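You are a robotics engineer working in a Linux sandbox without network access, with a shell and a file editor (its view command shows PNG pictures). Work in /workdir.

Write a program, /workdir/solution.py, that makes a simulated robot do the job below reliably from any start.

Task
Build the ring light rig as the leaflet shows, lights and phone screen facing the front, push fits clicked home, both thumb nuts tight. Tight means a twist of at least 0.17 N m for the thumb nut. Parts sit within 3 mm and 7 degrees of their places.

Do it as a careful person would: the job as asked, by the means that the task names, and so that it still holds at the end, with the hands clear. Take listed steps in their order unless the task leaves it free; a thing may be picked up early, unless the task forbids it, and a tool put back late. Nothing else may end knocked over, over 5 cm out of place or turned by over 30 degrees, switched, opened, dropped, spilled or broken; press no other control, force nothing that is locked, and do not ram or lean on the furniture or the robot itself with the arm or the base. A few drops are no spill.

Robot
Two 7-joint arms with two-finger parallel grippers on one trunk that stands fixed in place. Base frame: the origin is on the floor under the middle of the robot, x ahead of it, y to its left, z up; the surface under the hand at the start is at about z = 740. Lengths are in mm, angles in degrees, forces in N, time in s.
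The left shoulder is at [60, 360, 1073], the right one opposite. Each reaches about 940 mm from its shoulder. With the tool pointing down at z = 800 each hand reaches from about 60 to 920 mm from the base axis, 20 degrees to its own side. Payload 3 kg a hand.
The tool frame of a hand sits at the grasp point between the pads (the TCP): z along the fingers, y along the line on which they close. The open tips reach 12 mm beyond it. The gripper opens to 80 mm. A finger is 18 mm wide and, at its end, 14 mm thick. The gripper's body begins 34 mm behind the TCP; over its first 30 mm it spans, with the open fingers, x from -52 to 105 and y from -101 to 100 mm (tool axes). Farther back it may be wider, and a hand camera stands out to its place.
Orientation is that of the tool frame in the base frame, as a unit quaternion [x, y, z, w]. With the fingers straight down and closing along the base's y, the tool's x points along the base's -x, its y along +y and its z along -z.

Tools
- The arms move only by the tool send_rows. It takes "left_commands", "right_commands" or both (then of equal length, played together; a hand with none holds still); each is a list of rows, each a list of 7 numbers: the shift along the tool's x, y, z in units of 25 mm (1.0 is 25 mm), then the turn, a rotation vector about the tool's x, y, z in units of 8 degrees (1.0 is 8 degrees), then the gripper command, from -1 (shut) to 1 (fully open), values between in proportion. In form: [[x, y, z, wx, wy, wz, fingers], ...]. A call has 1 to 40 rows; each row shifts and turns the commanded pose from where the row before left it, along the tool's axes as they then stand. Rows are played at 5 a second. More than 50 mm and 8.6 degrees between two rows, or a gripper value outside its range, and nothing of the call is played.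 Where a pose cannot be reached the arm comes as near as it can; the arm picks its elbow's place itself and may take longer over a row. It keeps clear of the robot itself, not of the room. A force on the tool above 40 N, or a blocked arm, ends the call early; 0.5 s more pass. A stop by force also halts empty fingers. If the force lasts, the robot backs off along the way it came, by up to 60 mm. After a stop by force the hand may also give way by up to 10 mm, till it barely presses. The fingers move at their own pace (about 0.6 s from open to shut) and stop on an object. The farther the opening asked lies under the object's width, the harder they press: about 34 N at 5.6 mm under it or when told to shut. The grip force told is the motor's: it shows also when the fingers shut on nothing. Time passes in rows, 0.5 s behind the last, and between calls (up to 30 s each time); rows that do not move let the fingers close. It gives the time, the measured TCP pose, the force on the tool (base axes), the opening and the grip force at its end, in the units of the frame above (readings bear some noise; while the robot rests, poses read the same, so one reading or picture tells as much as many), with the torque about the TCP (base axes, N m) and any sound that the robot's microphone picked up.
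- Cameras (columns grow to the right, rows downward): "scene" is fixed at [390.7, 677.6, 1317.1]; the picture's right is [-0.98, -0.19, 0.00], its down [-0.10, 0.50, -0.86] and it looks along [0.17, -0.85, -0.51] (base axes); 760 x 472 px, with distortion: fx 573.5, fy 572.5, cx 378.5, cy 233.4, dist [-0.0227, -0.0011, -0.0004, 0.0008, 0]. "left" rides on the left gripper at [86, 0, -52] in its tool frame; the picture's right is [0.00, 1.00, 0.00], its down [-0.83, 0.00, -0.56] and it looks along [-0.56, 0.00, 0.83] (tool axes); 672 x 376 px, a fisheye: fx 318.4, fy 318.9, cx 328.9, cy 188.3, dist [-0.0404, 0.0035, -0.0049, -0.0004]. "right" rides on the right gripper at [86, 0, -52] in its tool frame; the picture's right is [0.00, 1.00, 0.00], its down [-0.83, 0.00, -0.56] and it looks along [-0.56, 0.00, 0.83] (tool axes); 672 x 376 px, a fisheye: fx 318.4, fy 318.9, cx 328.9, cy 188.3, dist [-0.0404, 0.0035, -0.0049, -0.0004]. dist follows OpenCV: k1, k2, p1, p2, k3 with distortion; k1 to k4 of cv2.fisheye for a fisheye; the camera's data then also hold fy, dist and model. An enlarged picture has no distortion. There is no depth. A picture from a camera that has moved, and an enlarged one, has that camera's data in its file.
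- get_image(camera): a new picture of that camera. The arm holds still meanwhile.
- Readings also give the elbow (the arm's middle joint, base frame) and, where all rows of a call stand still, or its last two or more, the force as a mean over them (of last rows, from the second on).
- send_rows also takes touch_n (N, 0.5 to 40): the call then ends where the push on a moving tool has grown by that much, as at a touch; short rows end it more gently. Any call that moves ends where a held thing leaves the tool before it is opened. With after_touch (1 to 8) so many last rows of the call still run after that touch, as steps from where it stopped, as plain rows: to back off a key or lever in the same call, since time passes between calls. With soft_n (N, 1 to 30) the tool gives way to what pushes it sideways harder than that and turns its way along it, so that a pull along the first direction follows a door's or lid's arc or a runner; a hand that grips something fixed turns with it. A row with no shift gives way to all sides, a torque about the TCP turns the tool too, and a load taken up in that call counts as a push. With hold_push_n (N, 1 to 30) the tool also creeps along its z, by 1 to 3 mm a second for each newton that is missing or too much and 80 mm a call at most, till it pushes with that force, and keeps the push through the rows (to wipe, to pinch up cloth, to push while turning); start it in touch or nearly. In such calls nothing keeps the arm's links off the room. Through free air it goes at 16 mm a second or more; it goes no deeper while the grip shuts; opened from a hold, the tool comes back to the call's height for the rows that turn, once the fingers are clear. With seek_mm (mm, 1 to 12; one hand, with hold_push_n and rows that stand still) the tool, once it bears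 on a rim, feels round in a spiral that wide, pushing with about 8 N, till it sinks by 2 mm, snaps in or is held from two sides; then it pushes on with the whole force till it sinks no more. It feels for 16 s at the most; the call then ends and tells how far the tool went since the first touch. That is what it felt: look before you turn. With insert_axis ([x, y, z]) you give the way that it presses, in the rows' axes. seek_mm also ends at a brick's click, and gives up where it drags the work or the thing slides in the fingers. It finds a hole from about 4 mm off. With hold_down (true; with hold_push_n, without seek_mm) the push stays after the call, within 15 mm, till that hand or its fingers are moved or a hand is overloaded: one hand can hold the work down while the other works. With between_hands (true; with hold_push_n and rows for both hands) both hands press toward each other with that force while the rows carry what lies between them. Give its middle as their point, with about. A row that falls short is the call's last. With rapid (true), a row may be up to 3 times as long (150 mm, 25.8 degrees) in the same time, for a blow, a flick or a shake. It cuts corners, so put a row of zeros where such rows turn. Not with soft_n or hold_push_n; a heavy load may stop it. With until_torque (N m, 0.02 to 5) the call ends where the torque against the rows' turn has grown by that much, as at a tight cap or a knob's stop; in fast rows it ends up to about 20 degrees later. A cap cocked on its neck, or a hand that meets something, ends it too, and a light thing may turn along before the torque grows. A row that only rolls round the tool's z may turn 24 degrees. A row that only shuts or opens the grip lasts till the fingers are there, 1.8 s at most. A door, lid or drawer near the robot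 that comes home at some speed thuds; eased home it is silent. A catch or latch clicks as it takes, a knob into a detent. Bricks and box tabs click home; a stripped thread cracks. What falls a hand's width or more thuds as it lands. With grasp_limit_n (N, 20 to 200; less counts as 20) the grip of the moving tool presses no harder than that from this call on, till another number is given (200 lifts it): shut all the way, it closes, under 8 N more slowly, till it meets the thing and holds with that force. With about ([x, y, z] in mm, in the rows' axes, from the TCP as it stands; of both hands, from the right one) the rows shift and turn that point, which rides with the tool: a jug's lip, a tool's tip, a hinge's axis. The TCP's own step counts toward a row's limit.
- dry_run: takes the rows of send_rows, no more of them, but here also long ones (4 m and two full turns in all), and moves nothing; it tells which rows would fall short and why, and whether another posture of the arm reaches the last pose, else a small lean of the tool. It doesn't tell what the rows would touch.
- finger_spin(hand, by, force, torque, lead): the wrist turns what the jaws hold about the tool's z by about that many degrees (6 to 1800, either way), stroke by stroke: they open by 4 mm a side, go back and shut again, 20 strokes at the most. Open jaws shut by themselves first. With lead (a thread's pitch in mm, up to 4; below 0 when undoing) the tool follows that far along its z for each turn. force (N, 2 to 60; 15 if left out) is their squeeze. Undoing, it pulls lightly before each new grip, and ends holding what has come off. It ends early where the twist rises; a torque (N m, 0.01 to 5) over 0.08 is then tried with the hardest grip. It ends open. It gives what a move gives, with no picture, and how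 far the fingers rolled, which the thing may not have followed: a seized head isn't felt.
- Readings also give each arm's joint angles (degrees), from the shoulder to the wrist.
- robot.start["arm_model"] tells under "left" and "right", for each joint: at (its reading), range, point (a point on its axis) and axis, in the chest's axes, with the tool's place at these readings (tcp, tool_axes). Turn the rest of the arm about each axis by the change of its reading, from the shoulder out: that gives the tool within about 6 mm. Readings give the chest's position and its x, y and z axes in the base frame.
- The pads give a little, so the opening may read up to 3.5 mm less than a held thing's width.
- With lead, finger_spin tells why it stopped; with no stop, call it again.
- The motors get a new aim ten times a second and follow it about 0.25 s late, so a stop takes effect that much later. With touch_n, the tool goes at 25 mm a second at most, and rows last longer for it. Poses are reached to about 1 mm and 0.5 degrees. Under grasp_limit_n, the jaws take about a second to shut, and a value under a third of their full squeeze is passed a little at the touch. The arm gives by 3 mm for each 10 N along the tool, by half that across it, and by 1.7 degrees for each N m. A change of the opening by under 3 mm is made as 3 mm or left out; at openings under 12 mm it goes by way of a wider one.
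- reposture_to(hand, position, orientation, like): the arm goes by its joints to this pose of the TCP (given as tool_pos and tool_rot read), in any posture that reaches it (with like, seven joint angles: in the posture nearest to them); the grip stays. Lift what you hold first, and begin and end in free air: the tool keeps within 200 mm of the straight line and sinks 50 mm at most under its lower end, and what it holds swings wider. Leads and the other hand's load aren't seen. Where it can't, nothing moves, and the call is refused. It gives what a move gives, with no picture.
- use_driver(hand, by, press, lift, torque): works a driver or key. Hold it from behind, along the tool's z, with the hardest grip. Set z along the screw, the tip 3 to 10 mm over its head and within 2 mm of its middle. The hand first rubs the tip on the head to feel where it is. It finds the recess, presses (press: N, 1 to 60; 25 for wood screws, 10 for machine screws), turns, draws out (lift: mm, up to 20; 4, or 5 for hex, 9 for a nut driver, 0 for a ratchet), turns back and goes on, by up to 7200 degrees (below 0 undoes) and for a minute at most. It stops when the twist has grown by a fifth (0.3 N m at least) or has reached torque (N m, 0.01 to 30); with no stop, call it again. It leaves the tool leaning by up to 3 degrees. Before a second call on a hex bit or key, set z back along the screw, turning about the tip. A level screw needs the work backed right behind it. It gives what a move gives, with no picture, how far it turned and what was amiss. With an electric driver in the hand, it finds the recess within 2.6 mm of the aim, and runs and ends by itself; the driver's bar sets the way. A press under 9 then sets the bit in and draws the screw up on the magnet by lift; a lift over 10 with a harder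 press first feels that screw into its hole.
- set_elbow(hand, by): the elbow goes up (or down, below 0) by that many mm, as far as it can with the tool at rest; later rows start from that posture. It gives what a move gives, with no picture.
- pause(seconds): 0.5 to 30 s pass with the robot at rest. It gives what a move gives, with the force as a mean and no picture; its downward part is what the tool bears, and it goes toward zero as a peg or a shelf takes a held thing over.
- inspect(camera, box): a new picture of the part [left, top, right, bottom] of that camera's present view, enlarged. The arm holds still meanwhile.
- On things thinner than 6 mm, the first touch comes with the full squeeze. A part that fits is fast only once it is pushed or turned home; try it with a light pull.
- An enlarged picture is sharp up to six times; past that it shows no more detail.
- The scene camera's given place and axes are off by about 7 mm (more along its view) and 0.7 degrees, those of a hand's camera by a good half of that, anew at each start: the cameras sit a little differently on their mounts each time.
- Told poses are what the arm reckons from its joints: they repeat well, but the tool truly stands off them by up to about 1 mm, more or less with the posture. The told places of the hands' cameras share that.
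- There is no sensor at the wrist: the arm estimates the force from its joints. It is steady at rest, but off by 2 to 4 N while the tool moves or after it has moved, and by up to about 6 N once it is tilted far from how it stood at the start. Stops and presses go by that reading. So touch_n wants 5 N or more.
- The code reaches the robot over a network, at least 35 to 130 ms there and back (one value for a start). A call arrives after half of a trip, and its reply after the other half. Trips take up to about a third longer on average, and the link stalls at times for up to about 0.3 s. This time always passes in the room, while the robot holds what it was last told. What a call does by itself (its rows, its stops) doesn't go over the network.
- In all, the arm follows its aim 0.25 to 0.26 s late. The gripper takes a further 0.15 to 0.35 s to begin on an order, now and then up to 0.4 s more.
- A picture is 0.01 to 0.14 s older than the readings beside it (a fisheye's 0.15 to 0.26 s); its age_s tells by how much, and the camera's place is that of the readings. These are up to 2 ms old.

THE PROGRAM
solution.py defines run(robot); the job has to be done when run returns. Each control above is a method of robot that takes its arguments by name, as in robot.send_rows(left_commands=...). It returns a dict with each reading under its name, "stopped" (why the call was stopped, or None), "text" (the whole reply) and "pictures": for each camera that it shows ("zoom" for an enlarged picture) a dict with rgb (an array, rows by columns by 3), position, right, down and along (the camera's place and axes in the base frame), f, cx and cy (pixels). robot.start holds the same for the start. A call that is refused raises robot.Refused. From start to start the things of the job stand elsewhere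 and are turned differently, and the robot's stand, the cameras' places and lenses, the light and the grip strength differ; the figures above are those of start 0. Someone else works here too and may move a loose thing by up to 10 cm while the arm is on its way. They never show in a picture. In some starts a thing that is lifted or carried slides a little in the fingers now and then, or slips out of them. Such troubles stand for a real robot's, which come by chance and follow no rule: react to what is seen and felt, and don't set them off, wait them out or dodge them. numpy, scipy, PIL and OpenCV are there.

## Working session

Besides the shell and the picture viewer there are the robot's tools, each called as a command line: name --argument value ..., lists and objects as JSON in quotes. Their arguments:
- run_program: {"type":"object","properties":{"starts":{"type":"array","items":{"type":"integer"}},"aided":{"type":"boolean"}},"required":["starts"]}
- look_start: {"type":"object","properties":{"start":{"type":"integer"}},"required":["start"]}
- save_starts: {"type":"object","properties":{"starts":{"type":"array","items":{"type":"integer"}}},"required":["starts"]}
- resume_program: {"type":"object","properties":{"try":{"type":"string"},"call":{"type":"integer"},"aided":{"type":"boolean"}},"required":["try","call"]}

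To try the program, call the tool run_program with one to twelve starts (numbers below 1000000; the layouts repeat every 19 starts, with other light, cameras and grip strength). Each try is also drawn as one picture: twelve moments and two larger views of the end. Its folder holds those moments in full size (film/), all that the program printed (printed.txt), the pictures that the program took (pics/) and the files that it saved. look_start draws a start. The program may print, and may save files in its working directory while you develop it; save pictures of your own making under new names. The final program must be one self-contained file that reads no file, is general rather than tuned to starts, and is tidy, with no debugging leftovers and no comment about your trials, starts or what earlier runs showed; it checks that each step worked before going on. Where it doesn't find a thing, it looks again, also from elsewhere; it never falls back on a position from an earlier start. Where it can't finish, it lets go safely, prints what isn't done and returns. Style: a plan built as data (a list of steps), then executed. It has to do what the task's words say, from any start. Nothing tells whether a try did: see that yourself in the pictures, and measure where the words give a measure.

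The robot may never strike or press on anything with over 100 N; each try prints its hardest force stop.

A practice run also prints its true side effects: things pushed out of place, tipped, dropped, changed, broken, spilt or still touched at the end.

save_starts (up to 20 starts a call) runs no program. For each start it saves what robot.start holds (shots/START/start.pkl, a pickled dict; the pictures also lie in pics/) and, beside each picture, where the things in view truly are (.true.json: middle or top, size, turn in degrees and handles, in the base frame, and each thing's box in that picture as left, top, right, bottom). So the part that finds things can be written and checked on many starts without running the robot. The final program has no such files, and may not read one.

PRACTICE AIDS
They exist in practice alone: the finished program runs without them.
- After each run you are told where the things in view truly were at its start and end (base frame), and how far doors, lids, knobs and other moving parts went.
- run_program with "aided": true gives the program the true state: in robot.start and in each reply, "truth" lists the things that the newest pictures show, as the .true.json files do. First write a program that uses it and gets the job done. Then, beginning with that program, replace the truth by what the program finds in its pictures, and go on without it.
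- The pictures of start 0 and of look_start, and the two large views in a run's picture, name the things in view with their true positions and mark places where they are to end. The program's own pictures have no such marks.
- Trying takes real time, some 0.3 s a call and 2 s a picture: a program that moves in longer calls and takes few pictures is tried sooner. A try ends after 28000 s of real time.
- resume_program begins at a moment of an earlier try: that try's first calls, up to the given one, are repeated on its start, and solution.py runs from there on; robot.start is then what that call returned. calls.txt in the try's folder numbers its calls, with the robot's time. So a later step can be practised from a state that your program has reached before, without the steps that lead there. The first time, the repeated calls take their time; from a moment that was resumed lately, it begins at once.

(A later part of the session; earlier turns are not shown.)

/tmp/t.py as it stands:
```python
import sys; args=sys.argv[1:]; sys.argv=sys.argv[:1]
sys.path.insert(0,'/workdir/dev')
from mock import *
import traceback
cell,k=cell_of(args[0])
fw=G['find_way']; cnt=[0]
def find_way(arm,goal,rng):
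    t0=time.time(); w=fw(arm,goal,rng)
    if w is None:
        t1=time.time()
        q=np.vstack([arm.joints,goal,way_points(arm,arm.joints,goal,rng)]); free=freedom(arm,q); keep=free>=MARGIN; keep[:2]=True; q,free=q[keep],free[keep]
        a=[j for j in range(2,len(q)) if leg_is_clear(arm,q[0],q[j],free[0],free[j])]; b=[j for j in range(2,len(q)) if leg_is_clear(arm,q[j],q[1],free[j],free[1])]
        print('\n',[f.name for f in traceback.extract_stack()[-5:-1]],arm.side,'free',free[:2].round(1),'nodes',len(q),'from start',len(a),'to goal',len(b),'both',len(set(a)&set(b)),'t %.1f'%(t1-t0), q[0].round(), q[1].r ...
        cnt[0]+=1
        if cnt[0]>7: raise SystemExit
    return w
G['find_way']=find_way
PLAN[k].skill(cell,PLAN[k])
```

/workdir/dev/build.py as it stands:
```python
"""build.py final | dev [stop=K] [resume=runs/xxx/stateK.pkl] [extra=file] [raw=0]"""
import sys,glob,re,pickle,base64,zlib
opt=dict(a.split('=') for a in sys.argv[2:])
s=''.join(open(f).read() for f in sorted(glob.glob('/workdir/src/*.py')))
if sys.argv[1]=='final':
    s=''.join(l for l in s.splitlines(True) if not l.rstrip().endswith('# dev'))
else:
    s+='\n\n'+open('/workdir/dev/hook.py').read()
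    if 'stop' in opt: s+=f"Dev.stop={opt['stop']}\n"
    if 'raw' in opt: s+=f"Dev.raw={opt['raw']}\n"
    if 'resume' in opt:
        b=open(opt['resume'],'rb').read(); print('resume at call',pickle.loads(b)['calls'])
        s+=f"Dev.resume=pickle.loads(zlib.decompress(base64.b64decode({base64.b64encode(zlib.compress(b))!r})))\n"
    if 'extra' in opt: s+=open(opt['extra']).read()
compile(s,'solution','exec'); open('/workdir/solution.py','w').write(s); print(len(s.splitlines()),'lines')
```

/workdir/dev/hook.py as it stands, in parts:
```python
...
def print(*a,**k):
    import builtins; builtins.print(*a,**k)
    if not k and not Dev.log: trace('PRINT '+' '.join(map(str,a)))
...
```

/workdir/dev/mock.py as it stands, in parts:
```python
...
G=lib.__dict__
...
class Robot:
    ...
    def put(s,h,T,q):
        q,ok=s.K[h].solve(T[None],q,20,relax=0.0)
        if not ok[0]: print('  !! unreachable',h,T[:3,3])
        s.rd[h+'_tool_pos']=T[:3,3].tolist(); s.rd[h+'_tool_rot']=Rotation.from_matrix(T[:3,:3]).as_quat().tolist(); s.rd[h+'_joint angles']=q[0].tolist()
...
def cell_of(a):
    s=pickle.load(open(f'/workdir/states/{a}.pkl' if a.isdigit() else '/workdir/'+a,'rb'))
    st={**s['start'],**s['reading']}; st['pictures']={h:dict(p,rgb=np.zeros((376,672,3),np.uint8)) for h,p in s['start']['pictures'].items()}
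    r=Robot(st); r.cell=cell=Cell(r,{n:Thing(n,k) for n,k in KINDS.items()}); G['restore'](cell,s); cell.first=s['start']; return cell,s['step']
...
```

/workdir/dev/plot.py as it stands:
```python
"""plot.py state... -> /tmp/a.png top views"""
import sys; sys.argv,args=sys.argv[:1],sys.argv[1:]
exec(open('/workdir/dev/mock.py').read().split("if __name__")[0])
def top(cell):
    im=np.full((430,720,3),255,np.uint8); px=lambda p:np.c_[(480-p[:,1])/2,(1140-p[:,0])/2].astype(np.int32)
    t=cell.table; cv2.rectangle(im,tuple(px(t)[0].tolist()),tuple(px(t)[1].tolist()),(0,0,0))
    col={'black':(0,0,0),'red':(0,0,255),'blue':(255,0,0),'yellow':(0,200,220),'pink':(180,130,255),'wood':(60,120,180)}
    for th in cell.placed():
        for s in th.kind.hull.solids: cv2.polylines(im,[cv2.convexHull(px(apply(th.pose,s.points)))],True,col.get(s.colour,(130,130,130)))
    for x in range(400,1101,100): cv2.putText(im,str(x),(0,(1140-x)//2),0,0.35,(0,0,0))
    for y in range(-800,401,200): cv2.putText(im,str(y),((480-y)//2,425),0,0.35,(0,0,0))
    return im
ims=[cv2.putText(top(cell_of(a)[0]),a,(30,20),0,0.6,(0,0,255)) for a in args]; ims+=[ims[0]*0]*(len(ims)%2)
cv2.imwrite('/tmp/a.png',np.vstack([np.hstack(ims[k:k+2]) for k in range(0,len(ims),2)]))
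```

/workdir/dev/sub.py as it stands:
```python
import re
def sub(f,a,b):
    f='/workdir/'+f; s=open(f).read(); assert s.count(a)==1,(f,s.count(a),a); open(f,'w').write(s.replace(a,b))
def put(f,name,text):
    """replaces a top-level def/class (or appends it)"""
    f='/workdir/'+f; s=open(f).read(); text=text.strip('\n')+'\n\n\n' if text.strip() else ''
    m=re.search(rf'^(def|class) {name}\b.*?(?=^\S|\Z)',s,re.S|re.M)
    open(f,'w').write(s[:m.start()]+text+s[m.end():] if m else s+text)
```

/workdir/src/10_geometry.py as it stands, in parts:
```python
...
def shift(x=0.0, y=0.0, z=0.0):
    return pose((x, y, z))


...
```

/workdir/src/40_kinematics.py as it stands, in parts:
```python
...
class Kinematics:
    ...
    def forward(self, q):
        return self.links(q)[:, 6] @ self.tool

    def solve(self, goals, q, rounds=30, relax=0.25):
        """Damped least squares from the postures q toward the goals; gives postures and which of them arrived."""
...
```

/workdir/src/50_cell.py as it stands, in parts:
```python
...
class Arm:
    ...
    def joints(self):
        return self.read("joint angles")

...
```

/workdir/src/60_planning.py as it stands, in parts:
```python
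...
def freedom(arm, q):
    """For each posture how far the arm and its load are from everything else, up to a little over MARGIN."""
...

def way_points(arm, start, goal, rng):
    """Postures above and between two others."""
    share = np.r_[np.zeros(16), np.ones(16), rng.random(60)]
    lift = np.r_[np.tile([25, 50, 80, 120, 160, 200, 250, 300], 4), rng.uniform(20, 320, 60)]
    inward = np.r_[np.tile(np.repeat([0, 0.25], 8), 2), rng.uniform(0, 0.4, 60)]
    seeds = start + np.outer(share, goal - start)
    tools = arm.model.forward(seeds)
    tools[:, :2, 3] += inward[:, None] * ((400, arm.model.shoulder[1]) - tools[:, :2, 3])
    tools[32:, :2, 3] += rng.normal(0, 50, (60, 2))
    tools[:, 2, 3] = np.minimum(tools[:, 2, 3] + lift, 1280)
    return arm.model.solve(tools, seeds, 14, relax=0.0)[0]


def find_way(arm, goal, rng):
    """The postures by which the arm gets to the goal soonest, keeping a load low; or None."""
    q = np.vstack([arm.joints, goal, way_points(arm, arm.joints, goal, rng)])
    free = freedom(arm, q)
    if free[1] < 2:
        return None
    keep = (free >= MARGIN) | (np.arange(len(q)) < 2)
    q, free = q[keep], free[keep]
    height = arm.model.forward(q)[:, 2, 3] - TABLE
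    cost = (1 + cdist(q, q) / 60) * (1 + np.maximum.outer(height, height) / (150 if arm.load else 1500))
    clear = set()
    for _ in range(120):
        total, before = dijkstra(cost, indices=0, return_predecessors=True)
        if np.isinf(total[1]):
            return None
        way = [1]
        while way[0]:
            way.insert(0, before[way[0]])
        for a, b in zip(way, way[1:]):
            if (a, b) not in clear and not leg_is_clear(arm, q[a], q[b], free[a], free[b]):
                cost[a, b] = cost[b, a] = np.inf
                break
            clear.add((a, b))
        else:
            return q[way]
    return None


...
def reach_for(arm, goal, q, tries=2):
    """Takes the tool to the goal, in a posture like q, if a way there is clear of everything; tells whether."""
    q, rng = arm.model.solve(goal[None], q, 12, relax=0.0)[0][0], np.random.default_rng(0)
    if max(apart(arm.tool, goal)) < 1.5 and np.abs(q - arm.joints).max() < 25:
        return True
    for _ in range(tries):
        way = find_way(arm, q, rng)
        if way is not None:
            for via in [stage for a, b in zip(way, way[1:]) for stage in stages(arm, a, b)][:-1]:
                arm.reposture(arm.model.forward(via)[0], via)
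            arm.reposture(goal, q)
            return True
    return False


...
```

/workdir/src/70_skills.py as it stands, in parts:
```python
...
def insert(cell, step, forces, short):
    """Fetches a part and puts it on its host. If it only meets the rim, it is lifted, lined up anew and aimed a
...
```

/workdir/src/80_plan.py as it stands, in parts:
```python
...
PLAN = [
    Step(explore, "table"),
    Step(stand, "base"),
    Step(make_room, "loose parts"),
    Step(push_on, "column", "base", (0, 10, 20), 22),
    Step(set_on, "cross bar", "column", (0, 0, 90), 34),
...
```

```bash
cd /workdir && cat src/40_kinematics.py
```

```text
# ---------------------------------------------------------------------------------------------
# Arm kinematics, for many postures at once
# ---------------------------------------------------------------------------------------------

class Kinematics:
    """One arm, built from the robot's own description of it."""

    EASY = np.array([0, 10, 0, 110, 0, 55, -45.0])
    STIFFNESS = np.array([0.3, 0.1, 1.0, 0.1, 0.6, 0.1, 0.15])

    def __init__(self, start, side):
        model = start["arm_model"][side]
        chest = pose(start["chest position"], np.transpose(start["chest axes"]))
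        self.at = np.array(model["at"], float)
        self.low, self.high = np.array(model["range"], float).T
        self.point = apply(chest, np.array(model["point"], float))
        self.axis = unit(np.array(model["axis"], float) @ chest[:3, :3].T)
        self.tool = chest @ pose(model["tcp"], axes(model["tool_axes"][2], np.array(model["tool_axes"][1], float)))
        self.cross = np.array([np.cross(a, np.eye(3)).T for a in self.axis])
        self.shoulder = self.point[1]
        p, a, tool = self.point, self.axis, self.tool[:3, 2]
        forearm = a[4] * np.sign(a[4] @ (p[4] - p[3]))
        rods = [(0, p[0] - 200 * Z, p[0], 85), (0, p[1] - 60 * a[1], p[1] + 60 * a[1], 70), (1, p[1], p[2], 66),
                (2, p[3] - 55 * a[3], p[3] + 55 * a[3], 66), (3, p[4] - 385 * forearm, p[4] - 200 * forearm, 62),
                (4, p[5] - 75 * a[5], p[5] + 75 * a[5], 52), (5, p[5], p[6] - 107 * tool, 52),
                (5, p[6] - 140 * tool, p[6] - 70 * tool, 48)]
        rods += [(4, p[5] + 80 * side * a[5], p[5] + 25 * side * a[5] - 200 * forearm, 45) for side in (-1, 1)]
        strings = [chain(rod[1:]) for rod in rods]
        self.ball_centre, self.ball_radius = joined(*strings)
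        self.ball_link = np.concatenate([[rod[0]] * len(radii) for rod, (_, radii) in zip(rods, strings)])

    def links(self, q):
        """How each of the seven links has moved since the described posture: shape (n, 7, 4, 4)."""
        angle = np.radians(np.atleast_2d(q) - self.at)[..., None, None]
        R = np.eye(3) + np.sin(angle) * self.cross + (1 - np.cos(angle)) * (self.cross @ self.cross)
        T = np.zeros(R.shape[:2] + (4, 4))
        T[..., :3, :3], T[..., 3, 3] = R, 1
        T[..., :3, 3] = self.point - (R @ self.point[..., None])[..., 0]
        for k in range(1, 7):
            T[:, k] = T[:, k - 1] @ T[:, k]
        return T

    def forward(self, q):
        return self.links(q)[:, 6] @ self.tool

    def solve(self, goals, q, rounds=30, relax=0.25):
        """Damped least squares from the postures q toward the goals; gives postures and which of them arrived."""
        q = np.array(np.broadcast_to(q, (len(goals), 7)), float)
        low, high = self.low + 3, self.high - 3
        low[3] = 32
        for k in range(rounds):
            T = self.links(q)
            tool = T[:, 6] @ self.tool
            spin = rotation_vectors(goals[:, :3, :3] @ tool[:, :3, :3].transpose(0, 2, 1))
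            error = np.hstack([(goals[:, :3, 3] - tool[:, :3, 3]) / 300, spin])
            size = np.linalg.norm(error, axis=1, keepdims=True)
            if k == rounds - 1:
                break
            axis = (T[..., :3, :3] @ self.axis[..., None])[..., 0]
            point = (T[..., :3, :3] @ self.point[..., None])[..., 0] + T[..., :3, 3]
            J = np.concatenate([np.cross(axis, tool[:, None, :3, 3] - point) / 300, axis], 2).transpose(0, 2, 1)
            room = np.minimum(q - low, high - q)
            pull = np.radians(self.EASY - q) * (self.STIFFNESS + np.clip(1 - room / 20, 0, 1)) * relax * (k < rounds - 6)
            error = error * np.minimum(1, 0.6 / np.maximum(size, 1e-9)) - (J @ pull[..., None])[..., 0]
            free = np.ones_like(q)
            for _ in range(2):
                weighted = J * free[:, None]
                gram = weighted @ J.transpose(0, 2, 1) + (1e-4 + 0.02 * np.minimum(size, 1)[..., None]) * np.eye(6)
                step = np.degrees(pull + (weighted.transpose(0, 2, 1) @ np.linalg.solve(gram, error[..., None]))[..., 0])
                free = np.where((q + step < low) | (q + step > high), 0.02, free)
            q = np.clip(q + step, low, high)
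        return q, size[:, 0] < 0.003

    def postures(self, goals):
        """For each goal the easiest posture that reaches it, and its strain (infinite if there is none)."""
        goals = np.asarray(goals)
        best, cost = np.tile(self.EASY, (len(goals), 1)), np.full(len(goals), np.inf)
        wrist = goals[:, :3, 3] - 207 * goals[:, :3, 2]
        near = np.flatnonzero(np.linalg.norm(wrist - self.shoulder, axis=1) < 810)
        seeds = [(0, 0, 40), (0, 0, -130), (40, -80, -45), (-40, 80, -45), (40, -80, -170), (-40, 80, 80)]
        for k, (third, fifth, last) in enumerate(seeds):
            todo = near if k < 2 else near[cost[near] > 2]
            if len(todo):
                q, reached = self.solve(goals[todo], np.array([0, 15, third, 105, fifth, 50, last], float))
                strain = np.where(reached, self.strain(q), np.inf)
                better = strain < cost[todo]
                best[todo[better]], cost[todo[better]] = q[better], strain[better]
        return best, cost

    def strain(self, q):
        """Grows near the joints' limits, with the arm stretched out and with the elbow swung aside."""
        room = np.minimum(q - self.low, self.high - q)
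        return (3 * np.sum(np.clip(1 - room / 25, 0, 1) ** 2, -1) + 3 * np.clip((58 - q[..., 3]) / 25, 0, 2) ** 2
                + (q[..., 2] / 80) ** 2 + (q[..., 4] / 130) ** 2)

    def balls(self, q):
        """Balls that cover the arm from its foot to its wrist, for each posture."""
        T = self.links(q)[:, self.ball_link]
        return (T[..., :3, :3] @ self.ball_centre[..., None])[..., 0] + T[..., :3, 3], self.ball_radius


def chain(*rods):
    """Centres and radii of balls strung along rods (one end, other end, radius)."""
    balls = [np.r_[centre, radius] for a, b, radius in rods
             for centre in np.linspace(a, b, 1 + int(np.ceil(np.linalg.norm(np.subtract(a, b)) / max(0.9 * radius, 6))))]
    return np.array(balls)[:, :3], np.array(balls)[:, 3]


FINGER = chain(*[((x, y, 10), (x, y, -8), 2) for x in (-7, 7) for y in (2, 11)],
               ((0, 7, 5), (0, 8, -7), 7), ((0, 13, -16), (0, 17, -30), 10.5))
PALM = chain(*[((0, -83, z), (0, 83, z), 21) for z in (-55, -87)], *[((x, -95, -41), (x, 95, -41), 7) for x in (-13, 13)],
             *[((-42, y, -52), (-42, y, -68), 12) for y in (-7, 7)],
             ((0, 0, -125), (0, 0, -160), 47), ((0, -68, -128), (0, 68, -128), 33),
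             ((30, 0, -95), (70, 0, -78), 12), ((91, 0, -63), (91, 0, -63), 23))
CAMERA = pose((86, 0, -52), axes((-0.561, 0, 0.828), -np.array([0.828, 0, 0.561])))


def hand_balls(tools, openings):
    """Balls that cover the hand, for each tool pose and opening."""
    tools = np.reshape(tools, (-1, 4, 4))
    finger = FINGER[0] + np.multiply.outer(np.broadcast_to(openings, len(tools)) / 2, Y)[:, None]
    local = np.concatenate([finger, finger * (1, -1, 1), np.broadcast_to(PALM[0], (len(tools), *PALM[0].shape))], 1)
    return apply(tools, local), np.r_[FINGER[1], FINGER[1], PALM[1]]


def joined(*balls):
    return np.concatenate([centres for centres, _ in balls], -2), np.concatenate([radii for _, radii in balls])


def clearance(centres, radii, obstacles, enough):
    """For each set of balls its distance from the nearest of the placed shapes, but no more than enough."""
    least = np.full(len(centres), float(enough))
    if not len(centres):
        return least
    low, high = (centres - radii[:, None]).min(1) - enough, (centres + radii[:, None]).max(1) + enough
    for shape, T in obstacles:
        corners = apply(T, shape.points)
        sets = np.flatnonzero(np.all((low < corners.max(0)) & (high > corners.min(0)), 1))
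        local = apply(inverse(T), centres[sets].reshape(-1, 3)).reshape(len(sets), len(radii), 3)
        outside = np.linalg.norm(np.maximum(np.maximum(shape.low - local, local - shape.high), 0), axis=2)
        row, ball = np.nonzero(outside - radii < enough)
        if len(row):
            distance = shape.distance(local[row, ball])
            distance = np.where(distance > 0, np.maximum(distance, outside[row, ball]), distance)
            np.minimum.at(least, sets[row], distance - radii[ball])
    return least


def ball_gap(centres, radii, other):
    """For each set of balls its distance from one other set."""
    low, high = (other[0] - other[1][:, None]).min(0), (other[0] + other[1][:, None]).max(0)
    outside = np.linalg.norm(np.maximum(np.maximum(low - centres, centres - high), 0), axis=2) - radii
    row, ball = np.nonzero(outside < 60)
    least = np.full(len(centres), 60.0)
    for part in np.array_split(np.arange(len(row)), 1 + len(row) // 20000):
        gaps = (cdist(centres[row[part], ball[part]], other[0]) - other[1]).min(1) - radii[ball[part]]
        np.minimum.at(least, row[part], gaps)
    return least
```

```bash
cd /workdir && export OMP_NUM_THREADS=1 OPENBLAS_NUM_THREADS=1; (python3 /tmp/t.py mstates/6_11.pkl 2>&1 | grep free | cut -c1-260) & (python3 /tmp/t.py mstates/9_13.pkl 2>&1 | grep free | cut -c1-260 > /tmp/o2; ) ; wait; cat /tmp/o2
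```

```text
 ['insert', 'bring', 'travel', 'reach_for'] right free [ 22.4 -87.4] nodes 54 from start 13 to goal 40 both 8 t 0.1 [ -15.   34.    1.  114.   -2.   31. -103.] [  31.   -1.    6.  139. -108.   75.   51.]
 ['insert', 'bring', 'travel', 'reach_for'] right free [22.4 27. ] nodes 78 from start 13 to goal 36 both 0 t 0.7 [ -15.   34.    1.  114.   -2.   31. -103.] [  31.   -1.    6.  139. -108.   75.   51.]
 ['insert', 'bring', 'travel', 'reach_for'] right free [22.4 27. ] nodes 76 from start 12 to goal 34 both 0 t 0.7 [ -15.   34.    1.  114.   -2.   31. -103.] [  31.   -1.    6.  139. -108.   75.   51.]
 ['insert', 'bring', 'travel', 'reach_for'] right free [22.4 27. ] nodes 81 from start 15 to goal 39 both 0 t 0.6 [ -15.   34.    1.  114.   -2.   31. -103.] [  31.   -1.    6.  139. -108.   75.   51.]
 ['insert', 'bring', 'travel', 'reach_for'] right free [22.4 27. ] nodes 79 from start 18 to goal 37 both 0 t 0.7 [ -15.   34.    1.  114.   -2.   31. -103.] [  31.   -1.    6.  139. -108.   75.   51.]
 ['bring', 'pick', 'travel', 'reach_for'] right free [25.3 27. ] nodes 62 from start 12 to goal 27 both 0 t 0.6 [  54.   54.  -13.   88.  -71.   92. -130.] [  -8.   31.    6.   95.   -4.   55. -184.]
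 ['bring', 'pick', 'travel', 'reach_for'] right free [25.3 27. ] nodes 74 from start 22 to goal 27 both 0 t 0.5 [  54.   54.  -13.   88.  -71.   92. -130.] [  -8.   31.    6.   95.   -4.   55. -184.]
 ['bring', 'pick', 'travel', 'reach_for'] right free [25.3 27. ] nodes 65 from start 26 to goal 24 both 0 t 0.5 [  54.   54.  -13.   88.  -71.   92. -130.] [  -8.   31.    6.   95.   -4.   55. -184.]
 ['bring', 'pick', 'travel', 'reach_for'] right free [25.3 27. ] nodes 78 from start 32 to goal 29 both 0 t 0.5 [  54.   54.  -13.   88.  -71.   92. -130.] [  -8.   31.    6.   95.   -4.   55. -184.]
 ['bring', 'pick', 'travel', 'reach_for'] right free [25.3 27. ] nodes 70 from start 25 to goal 29 both 0 t 0.5 [  54.   54.  -13.   88.  -71.   92. -130.] [  -8.   31.    6.   95.   -4.   55. -184.]
```

```bash
cd /workdir && cat > /tmp/ed.py <<'EOF'
from sub import *
f='src/60_planning.py'
put(f,'way_points','''def way_points(arm, start, goal, rng, count):
    """Postures above and behind two others, and so many more at random between them."""
    near = np.array(list(itertools.product((0, 1), (0, 25, 50, 80, 120, 160, 220, 300), (0, 0.25, -1))))
    share, lift, inward = np.vstack([near, rng.uniform((0, 20, 0), (1, 320, 0.4), (count, 3))]).T
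    seeds = start + np.outer(share, goal - start)
    tools = arm.model.forward(seeds)
    tools[inward < 0] = tools[inward < 0] @ shift(z=-70)
    tools[:, :2, 3] += np.maximum(inward, 0)[:, None] * ((400, arm.model.shoulder[1]) - tools[:, :2, 3])
    tools[-count:, :2, 3] += rng.normal(0, count, (count, 2)) * rng.random((count, 1))
    tools[:, 2, 3] = np.minimum(tools[:, 2, 3] + lift, 1280)
    return arm.model.solve(tools, seeds, 14, relax=0.0)[0]
''')
sub(f,'''def find_way(arm, goal, rng):''','''def find_way(arm, goal, rng, effort):''')
sub(f,'''way_points(arm, arm.joints, goal, rng)])''','''way_points(arm, arm.joints, goal, rng, 60 * effort)])''')
sub(f,'''    for _ in range(120):
        total''','''    for _ in range(150 * effort ** 2):
        total''')
sub(f,'''    for _ in range(tries):
        way = find_way(arm, q, rng)''','''    for effort in range(1, tries + 1):
        way = find_way(arm, q, rng, effort)''')
EOF
PYTHONPATH=dev python3 /tmp/ed.py; python3 dev/build.py dev >/dev/null; cat > /tmp/t.py <<'EOF'
import sys; args=sys.argv[1:]; sys.argv=sys.argv[:1]
sys.path.insert(0,'/workdir/dev')
from mock import *
import traceback
cell,k=cell_of(args[0])
fw=G['find_way']; cnt=[0]
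def find_way(arm,goal,rng,effort):
    t0=time.time(); w=fw(arm,goal,rng,effort)
    print('\nfree', [f.name for f in traceback.extract_stack()[-5:-1]],arm.side,effort,'t %.1f'%(time.time()-t0), None if w is None else arm.model.forward(w)[:,:3,3].round().tolist())
    return w
G['find_way']=find_way
PLAN[k].skill(cell,PLAN[k])
EOF
export OMP_NUM_THREADS=1 OPENBLAS_NUM_THREADS=1; (python3 /tmp/t.py mstates/6_11.pkl 2>&1 | grep -E "free|Trouble" | cut -c1-260|head -20) & (python3 /tmp/t.py mstates/9_13.pkl 2>&1 | grep -E "free|Trouble" | cut -c1-260|head -20 > /tmp/o2; ) ; wait; cat /tmp/o2
```

```text
free ['bring', 'pick', 'travel', 'reach_for'] right 1 t 0.1 [[649.0, -72.0, 1011.0], [648.0, -500.0, 850.0], [648.0, -500.0, 825.0]]
free ['insert', 'bring', 'travel', 'reach_for'] right 1 t 0.1 None
free ['bring', 'travel', 'park', 'reach_for'] left 1 t 0.0 [[523.0, -82.0, 966.0], [380.0, 468.0, 1120.0]]
free ['insert', 'bring', 'travel', 'reach_for'] right 1 t 0.8 None
free ['insert', 'bring', 'travel', 'reach_for'] right 2 t 2.0 [[648.0, -500.0, 795.0], [648.0, -500.0, 945.0], [651.0, -205.0, 1012.0], [581.0, -178.0, 1086.0]]
free ['insert', 'watch', 'take_up', 'reach_for'] left 1 t 0.0 [[380.0, 468.0, 1120.0], [615.0, -1.0, 1028.0]]
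free ['bring', 'pick', 'travel', 'reach_for'] right 1 t 0.8 None
free ['pick', 'travel', 'park', 'reach_for'] left 1 t 0.0 [[765.0, -34.0, 1050.0], [380.0, 468.0, 1120.0]]
free ['bring', 'pick', 'travel', 'reach_for'] right 1 t 0.7 None
free ['bring', 'pick', 'travel', 'reach_for'] right 2 t 2.2 None
free ['bring', 'pick', 'travel', 'reach_for'] right 3 t 3.6 [[654.0, -92.0, 883.0], [598.0, -19.0, 1007.0], [672.0, -295.0, 1118.0], [740.0, -391.0, 942.0]]
free ['insert', 'bring', 'travel', 'reach_for'] right 1 t 0.8 [[740.0, -391.0, 912.0], [594.0, -259.0, 1203.0], [684.0, -144.0, 1066.0]]
free ['insert', 'watch', 'take_up', 'reach_for'] left 1 t 0.0 [[380.0, 468.0, 1120.0], [594.0, -69.0, 984.0]]
```

```bash
cd /workdir && export OMP_NUM_THREADS=1 OPENBLAS_NUM_THREADS=1; (python3 dev/mock.py 0 2 4 6 8 10 12 14 16 > /tmp/m0.txt 2>&1 &) ; python3 dev/mock.py 1 3 5 7 9 11 13 15 > /tmp/m1.txt 2>&1; sleep 100; cat /tmp/m0.txt /tmp/m1.txt | uniq | cut -c1-420 | head -40
```

```text
Still running in the background as job /tmp/bash_jobs.1000/122505ffd282 (pid 8649).
```

```bash
cd /workdir && cat /tmp/m0.txt /tmp/m1.txt | uniq | cut -c1-420 | head -40; ps aux | grep mock | head -3
```

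```text
== 1 r 0.0 <base to 730,-220> r 0.0 r 0.9 r 0.7 r 0.0 r 1.0 r 1.0 l 2.7 l 3.0 r 5.1 r 4.3 r 0.8 | calls 251 repostures 80 clock 617 cpu 93 base [ 730. -220. -105.]
== 3 r 0.0 <base to 795,-180> r 0.1 <phone  to 585,-450> r 0.0 r 4.5 r 0.7 r 0.3 r 1.0 r 1.1 r 2.5 l 1.7 r 4.9 r 4.9 r 0.7 | calls 253 repostures 74 clock 617 cpu 115 base [ 795. -180.  -60.]
== 5 l 0.2 <base to 705,-95> l 3.6 <microp to 555,205> l 0.2 l 1.0 l 0.8 r 0.0 l 1.0 r 1.0 l 2.3 l 3.1 r 4.5 r 5.6 r 0.8 | calls 270 repostures 91 clock 667 cpu 224 base [ 705.  -95. -105.]
== 7 r 0.0 <base to 640,-75> l 0.1 l 0.9 l 0.7 l 0.3 r 1.3 l 1.0 l 3.3 l 1.7 r 4.7 r 4.2 r 0.6 | calls 259 repostures 88 clock 645 cpu 151 base [640. -75. -90.]
== 9 r 0.0 <base to 720,-165> l 1.1 <cross  to 705,105> r 0.0 r 0.9 r 1.2 r 0.0 r 1.0 r 1.0 l 2.7 l 1.4 r 4.3 r 5.4 r 0.6 | calls 263 repostures 84 clock 639 cpu 205 base [ 720. -165. -120.]
== 11 r 0.0 <base to 800,-250> r 0.0 r 0.9 r 1.2 r 0.1 r 1.1 r 1.0 r 2.6 r 1.3 r 4.8 r 4.5 r 1.6 | calls 255 repostures 84 clock 631 cpu 101 base [ 800. -250. -105.]
== 13 r 0.0 <base to 595,100> r 0.0 l 0.9 r 1.1 l 0.3 l 1.0 r 1.0 l 2.9 r 1.5 r 4.2 r 3.8 r 0.8 | calls 259 repostures 88 clock 645 cpu 164 base [ 595.  100. -105.]
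== 15 r 0.3 <base to 740,-5> r 0.0 l 1.7 l 1.6 r 0.7 r 1.4 r 1.0 r 3.0 l 1.7 r 5.9 r 4.0 r 0.7 | calls 257 repostures 86 clock 638 cpu 96 base [ 740.   -5. -105.]
agent     8881  0.0  0.0   4320  2652 ?        S    03:06   0:00 grep mock
```

```bash
cd /workdir && for i in $(seq 50); do pgrep -f "mock.py 0" >/dev/null || break; sleep 10; done; cat /tmp/m0.txt | uniq | cut -c1-420 | head -40; cat dev/build.py dev/hook.py
```

```text
== 0 r 0.0 <base to 660,-200> r 1.5 <phone  to 480,-470> r 0.0 r 1.4 r 0.8 r 0.0 r 1.0 r 1.0 r 3.9 l 3.8 r 4.3 r 3.8 r 0.6 | calls 275 repostures 96 clock 684 cpu 147 base [ 660. -200. -120.]
== 2 r 0.0 <base to 480,240> r 0.1 l 0.9 r 1.7 l 1.2 l 1.0 l 1.0 l 2.2 l 1.6 r 3.9 ring light: the left camera finds no place to look from
ring light: the left camera finds no place to look from
FAILED ring light
  [put aside ring light] <ring l to 630,-105> | calls 214 repostures 80 clock 562 cpu 105 base [ 480.  240. -120.]
== 4 r 0.0 <base to 715,-80> r 0.0 l 2.7 l 0.8 r 0.2 r 1.4 r 1.0 r 3.0 l 2.0 r 6.4 r 4.2 r 0.8 | calls 258 repostures 87 clock 638 cpu 90 base [ 715.  -80. -105.]
== 6 l 0.0 <base to 575,-175> l 0.2 l 1.1 r 0.8 r 0.0 l 1.0 l 1.0 r 2.3 r 2.3 r 4.3 r 4.0 r 0.6 | calls 268 repostures 97 clock 673 cpu 137 base [ 575. -175. -120.]
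== 8 r 0.0 <base to 765,-105> r 0.2 l 1.4 r 0.7 r 0.0 r 1.0 r 1.0 r 2.5 r 1.5 r 5.3 l 3.7 r 0.6 | calls 257 repostures 86 clock 641 cpu 118 base [ 765. -105.  -75.]
== 10 r 0.0 <base to 695,-200> r 2.1 <phone  to 650,-530> r 0.0 l 1.7 r 1.2 r 0.0 r 1.0 r 1.0 r 3.4 l 1.4 r 4.4 r 3.8 r 0.8 | calls 274 repostures 95 clock 674 cpu 91 base [ 695. -200. -120.]
== 12 l 0.0 <base to 495,-65> l 0.0 l 0.9 r 2.1 r 0.0 l 1.3 l 1.4 r 2.4 r 2.1 r 4.1 r 3.6 r 0.8 | calls 259 repostures 88 clock 644 cpu 136 base [ 495.  -65. -120.]
== 14 r 0.0 <base to 575,185> r 0.2 l 0.9 l 0.7 r 0.6 l 1.0 l 1.0 l 2.8 r 1.4 r 4.0 r 3.7 phone cradle: the right arm finds no clear way
phone cradle: the right arm finds no clear way
FAILED phone cradle
  [put aside phone cradle] <phone  to 605,-85> | calls 215 repostures 67 clock 556 cpu 291 base [ 575.  185. -120.]
== 16 r 0.0 l 1.7 l 0.7 r 0.0 r 1.4 r 1.0 l 3.0 l 2.4 r 6.0 l 3.8 r 0.6 | calls 248 repostures 85 clock 625 cpu 108 base [754. -79. -84.]
"""build.py final | dev [stop=K] [resume=runs/xxx/stateK.pkl] [extra=file] [raw=0]"""
import sys,glob,re,pickle,base64,zlib
opt=dict(a.split('=') for a in sys.argv[2:])
s=''.join(open(f).read() for f in sorted(glob.glob('/workdir/src/*.py')))
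if sys.argv[1]=='final':
    s=''.join(l for l in s.splitlines(True) if not l.rstrip().endswith('# dev'))
else:
    s+='\n\n'+open('/workdir/dev/hook.py').read()
    if 'stop' in opt: s+=f"Dev.stop={opt['stop']}\n"
    if 'raw' in opt: s+=f"Dev.raw={opt['raw']}\n"
    if 'resume' in opt:
        b=open(opt['resume'],'rb').read(); print('resume at call',pickle.loads(b)['calls'])
        s+=f"Dev.resume=pickle.loads(zlib.decompress(base64.b64decode({base64.b64encode(zlib.compress(b))!r})))\n"
    if 'extra' in opt: s+=open(opt['extra']).read()
compile(s,'solution','exec'); open('/workdir/solution.py','w').write(s); print(len(s.splitlines()),'lines')
# ---- development hooks
import pickle, base64, time, zlib
DEBUG = False
np.set_printoptions(precision=2, suppress=True, linewidth=200)
class Dev: calls=0; pics=0; clock=0; truth=[]; resume=None; stop=None; start=None; raw=True; log=None
def trace(text): print(f"[{Dev.calls} t{Dev.clock:.0f}] {text}",file=Dev.log or open('trace.txt','a'),flush=True)
def print(*a,**k):
    import builtins; builtins.print(*a,**k)
    if not k and not Dev.log: trace('PRINT '+' '.join(map(str,a)))
def trace_call(cell, control, a):
    r=cell.reading; Dev.clock=r['clock']
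    if control=='pause': return
    side=a.get('hand') or ('left' if 'left_commands' in a else 'right'); arm=cell.arms[SIDES.index(side)]
    rows=a.get(side+'_commands')
    extra={k:v for k,v in a.items() if k not in('hand','left_commands','right_commands','position','orientation','like')}
    trace(f"  {side[0]} {control[:6]} {len(rows) if rows else ''} {extra or ''} -> {r[side+'_tool_pos']} F{r[side+'_ft_force']} M{r[side+'_moment']} w{r[side+'_grip_width']}/{r[side+'_finger_force']:.0f}"
          +(f" dq{np.abs(arm.joints-a['like']).max():.0f}" if 'like' in a else '')+(f" HEARD {r['heard']}" if r.get('heard') else '')+(f" STOP {r['stopped'].replace('the force on the tool changed by as much as was asked','touch').split('; the commanded')[0].replace('stopped in ','')[:150]}" if r['stopped'] else ''))
TRUE_NAME={'base':'weighted base','phone':'pink phone','column':'square column','first thumb nut':'thumb nut','second thumb nut':'thumb nut'}
def true_gap(thing,T):
    if T is None: return 'NONE'
    m=apply(T,thing.kind.hull.middle); c=[t for t in Dev.truth if t['name']==TRUE_NAME.get(thing.name,thing.name)]
    if not c: return ''
    t=min(c,key=lambda t:np.linalg.norm(m-t['centre'])); return f"vs truth {(m-t['centre']).round(1)} (z {t['foot_top_z']} yaw {t['yaw']} tilt {t['tilt']})"
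def draw(view,items,others):
    im=np.ascontiguousarray(view.image[...,::-1].astype(np.uint8))
    for i,(sh,T) in enumerate(items):
        for u in view.project(apply(T,sh.edge[view.visible_edges(sh,T,items[:i]+items[i+1:]+others)])):
            cv2.circle(im,tuple((u*16).astype(int).tolist()),14,[(0,255,0),(255,0,255)][i%2],-1,cv2.LINE_AA,4)
    return im
def trace_look(cell, views, things, poses, text):
    Dev.pics+=1
    trace(f"#{Dev.pics} {text}: "+'; '.join(f"{t.name} {'' if T is None else apply(T,t.kind.hull.middle).round(1)} {true_gap(t,T)}" for t,T in zip(things,poses)))
    items=[(t.kind.shape,T) for t,T in zip(things,poses) if T is not None]
    ims=[draw(v,items,cell.shapes(things)) for v in views]; h=max(i.shape[0] for i in ims)
    cv2.imwrite(f"look{Dev.pics:03}.jpg",np.hstack([np.pad(i,((0,h-i.shape[0]),(0,0),(0,0))) for i in ims]))
    keep(f"look{Dev.pics:03}",cell,views,dict(things=[t.name for t in things],poses=poses))
def keep(name,cell,views,more):
    if Dev.raw:
        slim=[{k:(cv2.imencode('.jpg',v.astype(np.uint8),[1,97])[1] if k=='image' else v) for k,v in view.__dict__.items() if k!='hues'} for view in views]
        pickle.dump(dict(views=slim,state=state_of(cell),truth=Dev.truth,**more),open(name+'.pkl','wb'))
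def trace_survey(cell, views):
    Dev.pics+=1
    trace(f"#{Dev.pics} survey table {cell.table[0]} mounts {[to_twist(a.mount).round(1) for a in cell.arms]}")
    trace('; '.join(t.name[:9]+' '+(true_gap(t,t.pose).split('(')[0][9:] or ('NONE' if t.pose is None else str(apply(t.pose,t.kind.hull.middle).round()))) for t in cell.things.values()))
    ims=[draw(v,[(t.kind.shape,t.pose) for t in cell.placed()],[]) for v in views]; ims+=[0*ims[0]]*(len(ims)%2)
    cv2.imwrite(f"look{Dev.pics:03}.jpg",np.vstack([np.hstack(ims[k:k+2]) for k in range(0,len(ims),2)]))
    keep(f"look{Dev.pics:03}",cell,views,{})
def state_of(cell):
    return dict(things={n:{k:v for k,v in t.__dict__.items() if k!='kind'} for n,t in cell.things.items()},table=cell.table,explored=not cell.unexplored,calls=Dev.calls,pics=Dev.pics,start=Dev.start,
        reading={k:v for k,v in cell.reading.items() if k not in('pictures','truth','text')},
        arms=[dict(mount=a.mount,wood=a.wood,opening=a.opening,grasp=a.grasp,held_width=a.held_width,sure=a.sure,load=a.load and a.load.name) for a in cell.arms])
def restore(cell,s):
    for n,d in s['things'].items(): cell.things[n].__dict__.update(d)
    cell.table=s['table']
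    if s['explored']: cell.unexplored=[]
    for a,d in zip(cell.arms,s['arms']):
        a.__dict__.update(d); a.load=d['load'] and cell.things[d['load']]
def trace_step(cell, step):
    k=PLAN.index(step)
    if Dev.resume:
        if k<Dev.resume['step']: return True
        restore(cell,Dev.resume); Dev.pics=Dev.resume['pics']; cell.moving=True; Dev.resume=None
    if Dev.stop is not None and k>Dev.stop: return True
    trace(f"===== step {k} {step.part} (cpu {time.process_time():.0f})")
    pickle.dump(dict(state_of(cell),step=k),open(f'state{k}.pkl','wb'))
class Proxy:
    def __init__(s,robot):
        s.r=robot; s.Refused=robot.Refused; s.start=dict(robot.start)
        if Dev.resume: s.start={**Dev.resume['start'],**Dev.resume['reading']}; Dev.calls=Dev.resume['calls']
        Dev.start={k:v for k,v in s.start.items() if k not in('truth','text')}
        Dev.start['pictures']={h:{k:v for k,v in s.start['pictures'][h].items() if k!='rgb'} for h in SIDES}
        s.start['pictures']={h:dict(p,rgb=np.zeros((376,672,3),np.uint8)) for h,p in Dev.start['pictures'].items()}
    def __getattr__(s,name):
        def f(**a):
            try: r=getattr(s.r,name)(**a)
            except s.Refused as e:
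                trace(f"REFUSED {name} {e} { {k:np.round(v,2).tolist() for k,v in a.items() if k in('position','orientation','like')} } from {getattr(s,'last',None)}"); raise
            Dev.calls+=1
            if 'left_joint angles' in r: s.last=[r[h+'_joint angles'] for h in SIDES]
            if r.get('truth'): Dev.truth=r['truth']+[t for t in Dev.truth if t['name'] not in [u['name'] for u in r['truth']]]
            return r
        return f
_run=run
def run(robot): _run(Proxy(robot))
```

```bash
cd /workdir && export OMP_NUM_THREADS=1 OPENBLAS_NUM_THREADS=1; cat > /tmp/t.py <<'EOF'
import sys; args=sys.argv[1:]; sys.argv=sys.argv[:1]
sys.path.insert(0,'/workdir/dev')
from mock import *
import traceback
cell,k=cell_of(args[0])
fw=G['find_way']; cnt=[0]
def find_way(arm,goal,rng,effort):
    t0=time.time(); w=fw(arm,goal,rng,effort)
    print('\nfree', [f.name for f in traceback.extract_stack()[-5:-1]],arm.side,effort,'t %.1f'%(time.time()-t0), freedom(arm,np.array([arm.joints,goal])).round(), arm.joints.round(), goal.round(), arm.model.forward(np.array([arm.joints,goal]))[:,:3,3].round().tolist(), None if w is None else len(w))
    return w
G['find_way']=find_way
va=G['vantages']
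def vantages(*a,**k):
    f=va(*a,**k); print('\nfree vantages',len(f.cost)); return f
G['vantages']=vantages
PLAN[k].skill(cell,PLAN[k])
EOF
(python3 /tmp/t.py mstates/2_11.pkl 2>&1 | grep -E "free|Trouble" | cut -c1-260|head -14) & (python3 /tmp/t.py mstates/14_12.pkl 2>&1 | grep -E "free|Trouble" | cut -c1-260|head -14 > /tmp/o2; ) ; wait; cat /tmp/o2; python3 dev/plot.py 2 14
```

```text
free ['bring', 'pick', 'travel', 'reach_for'] right 1 t 0.1 [27. 27.] [ 18.  29.  22.  99.  44.  42. -95.] [ -21.   39.    1.  100.   -1.   41. -112.] [[589.0, 132.0, 1002.0], [682.0, -590.0, 825.0]] 3
free ['insert', 'bring', 'travel', 'reach_for'] right 1 t 0.1 [27.  1.] [ -21.   42.    1.  100.   -1.   38. -112.] [ 82.  48. -16.  71. -74.  94.  27.] [[682.0, -590.0, 795.0], [486.0, 236.0, 1086.0]] None
free ['bring', 'travel', 'park', 'reach_for'] left 1 t 0.0 [27. 27.] [  -2.   14.    3.  108.    0.   89. -178.] [-16. -40.  -2. 148.  -2.  72. -17.] [[558.0, 344.0, 1009.0], [380.0, 468.0, 1120.0]] 2
free ['insert', 'bring', 'travel', 'reach_for'] right 1 t 0.2 [27. 23.] [ -21.   42.    1.  100.   -1.   38. -112.] [ 82.  48. -16.  71. -74.  94.  27.] [[682.0, -590.0, 795.0], [486.0, 236.0, 1086.0]] 3
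free vantages 0
    raise Trouble(f"the {eye.side} camera finds no place to look from")
lib.Trouble: the left camera finds no place to look from
free ['bring', 'pick', 'travel', 'reach_for'] right 1 t 0.3 [27. 27.] [ 77.  50. -15.  74. -77.  90.  32.] [-37.  11.   8. 153.   9.   8. -29.] [[529.0, 211.0, 1033.0], [445.0, -574.0, 828.0]] 3
free ['insert', 'bring', 'travel', 'reach_for'] right 1 t 1.3 [27. 26.] [-36.  18.   8. 150.   8.   4. -29.] [ 80.  63. -22.  69. -69.  85. -52.] [[455.0, -575.0, 799.0], [536.0, 208.0, 917.0]] None
free ['bring', 'travel', 'park', 'reach_for'] left 1 t 0.0 [27. 27.] [-24.  36.   7.  85.  39. 100. -74.] [-16. -40.  -2. 148.  -2.  72. -17.] [[657.0, 413.0, 992.0], [380.0, 468.0, 1120.0]] 2
free ['insert', 'bring', 'travel', 'reach_for'] right 1 t 1.2 [27. 26.] [-36.  18.   8. 150.   8.   4. -29.] [ 80.  63. -22.  69. -69.  85. -52.] [[455.0, -575.0, 799.0], [536.0, 208.0, 917.0]] None
free ['insert', 'bring', 'travel', 'reach_for'] right 2 t 4.4 [27. 26.] [-36.  18.   8. 150.   8.   4. -29.] [ 80.  63. -22.  69. -69.  85. -52.] [[455.0, -575.0, 799.0], [536.0, 208.0, 917.0]] None
free ['insert', 'bring', 'travel', 'reach_for'] right 3 t 9.6 [27. 26.] [-36.  18.   8. 150.   8.   4. -29.] [ 80.  63. -22.  69. -69.  85. -52.] [[455.0, -575.0, 799.0], [536.0, 208.0, 917.0]] None
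free ['insert', 'bring', 'travel', 'reach_for'] right 4 t 16.6 [27. 26.] [-36.  18.   8. 150.   8.   4. -29.] [ 80.  63. -22.  69. -69.  85. -52.] [[455.0, -575.0, 799.0], [536.0, 208.0, 917.0]] None
    raise Trouble(f"the {arm.side} arm finds no clear way")
lib.Trouble: the right arm finds no clear way
```

View /tmp/a.png

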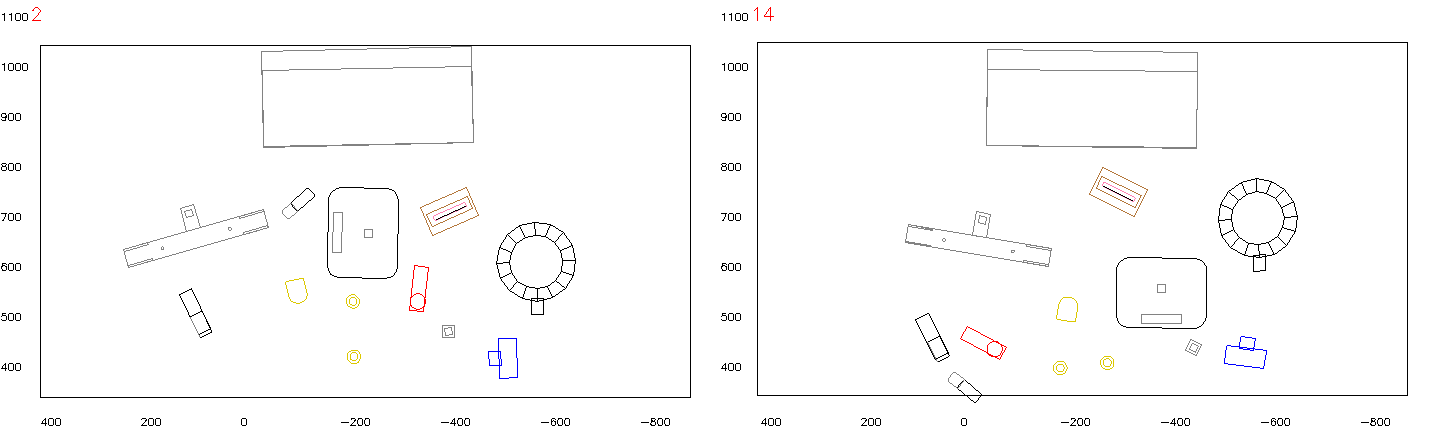

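```bash
cd /workdir && export OMP_NUM_THREADS=1 OPENBLAS_NUM_THREADS=1; cat dev/costs.py; cat > /tmp/t2.py <<'EOF'
import sys; args=sys.argv[1:]; sys.argv=sys.argv[:1]+['-b']
sys.path.insert(0,'/workdir/dev')
from mock import *
cell,k=cell_of(args[0])
PLAN[1].skill(cell,PLAN[1])
EOF
(python3 /tmp/t2.py 2 | cut -c1-900; echo) & python3 /tmp/t2.py 14 | cut -c1-900 > /tmp/o2; wait; cat /tmp/o2
```

```text
"""costs.py N x y yaw [x y yaw...]: per-step route costs for base places"""
import sys; args=sys.argv[1:]; sys.argv=sys.argv[:1]
sys.path.insert(0,'/workdir/dev')
from mock import *
cell,k=cell_of(args[0]); P=np.array(args[1:],float).reshape(-1,3)
for x,y,yaw in P:
    poses={t:t.pose for t in cell.things.values()}; cell.things['base'].pose=shift(x,y,TABLE)@turn(Z,yaw); out=[]
    for step in PLAN:
        if step.host:
            task=task_of(cell,step); r=route(cell,task); s=f"{step.part[:4]} {r.arm.side[0] if r.arm else '-'}{r.cost:.1f}"
            task.thing.pose=task.goal
            f={screw_on:spinning_holds,clamp_on:clamping_holds,slip_on:pressing_holds}.get(step.skill)
            if f: h=f(cell,task.thing); s+='/'+(f"{h[0].cost:.1f}" if h else 'NO')
            out.append(s)
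    for t,T in poses.items(): t.pose=T
    print(args[0],(x,y,yaw).__repr__().replace('np.float64',''),' '.join(out))
base at [ 673. -246.] 179: 58.6; base at [435. -90.] -90: 1048.9; base at [ 660. -240.] -120: 59.7; base at [ 675. -240.] -60: 56.8; base at [465. -60.] -105: 67.1; base at [ 645. -240.] -90: 61.3; base at [ 720. -255.] -90: 60.1; base at [825.  75.] -90: 1027.0; base at [465. 225.] -60: 53.3; base at [840. 120.] -75: 1034.6; base at [435. 225.] -90: 1046.3; base at [855.  90.] -120: 1039.4; base at [480. 240.] -120: 51.0; base at [870.  90.] -60: 1034.4; r 0.0 <base to 480,240> 

base at [ 554. -403.] -91: 59.0; base at [ 605. -310.] -120: 46.2; base at [ 575. -355.] -75: 51.4; base at [ 590. -355.] -105: 50.0; base at [ 620. -325.] -90: 51.5; base at [ 545. -370.] -120: 61.8; base at [ 545. -385.] -60: 53.3; base at [ 620. -370.] -60: 52.3; base at [800.  80.] -105: 1018.5; base at [575. 185.] -120: 44.5; base at [815.  65.] -75: 1018.1; base at [ 515. -340.] -90: 182.9; base at [560. 200.] -60: 51.3; base at [ 605. -415.] -75: 51.9; r 0.0 <base to 575,185> 
```

```bash
cd /workdir && export OMP_NUM_THREADS=1 OPENBLAS_NUM_THREADS=1; python3 dev/costs.py 2 675 -240 -60 660 -240 -120 720 -255 -90 480 240 -120 | cut -c1-300 & python3 dev/costs.py 14 605 -310 -120 590 -355 -105 575 185 -120 | cut -c1-300 > /tmp/o2; wait; cat /tmp/o2
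```

```text
2 ((675.0), (-240.0), (-60.0)) colu r0.1 cros r0.9 micr r0.7 fill r0.0 firs r1.0/1.1 seco r1.2/1.6 micr r9.9 foam l2.4/0.3 ring r4.9 phon r4.8/4.8 phon r0.7
2 ((660.0), (-240.0), (-120.0)) colu r0.1 cros r1.1 micr r3.8 fill r0.0 firs r1.4/1.6 seco r1.2/2.2 micr -inf foam l1.7/0.3 ring r4.4 phon r3.9/4.6 phon r1.5
2 ((720.0), (-255.0), (-90.0)) colu r0.1 cros r0.9 micr r0.7 fill r0.7 firs r1.0/1.3 seco r1.2/1.8 micr -inf foam l1.7/0.3 ring r5.2 phon r5.9/4.9 phon r2.4
2 ((480.0), (240.0), (-120.0)) colu r0.1 cros l0.9 micr r1.7 fill l1.2 firs l1.0/1.0 seco l1.0/1.3 micr l2.2 foam l1.6/0.7 ring r3.9 phon r3.3/4.7 phon r0.8
14 ((605.0), (-310.0), (-120.0)) colu r0.2 cros r1.1 micr r0.8 fill r0.0 firs r1.4/1.6 seco r1.3/2.1 micr r2.4 foam r3.8/0.4 ring r4.5 phon r4.3/4.7 phon r1.5
14 ((590.0), (-355.0), (-105.0)) colu r0.2 cros r1.0 micr r0.8 fill r0.0 firs r1.4/1.4 seco r1.3/1.9 micr r2.4 foam l3.5/0.3 ring r5.0 phon r5.2/4.9 phon r1.5
14 ((575.0), (185.0), (-120.0)) colu r0.2 cros l0.9 micr l0.7 fill r0.6 firs l1.0/1.1 seco l1.0/1.6 micr l2.8 foam r1.4/0.6 ring r4.0 phon r3.7/4.9 phon r0.6
```

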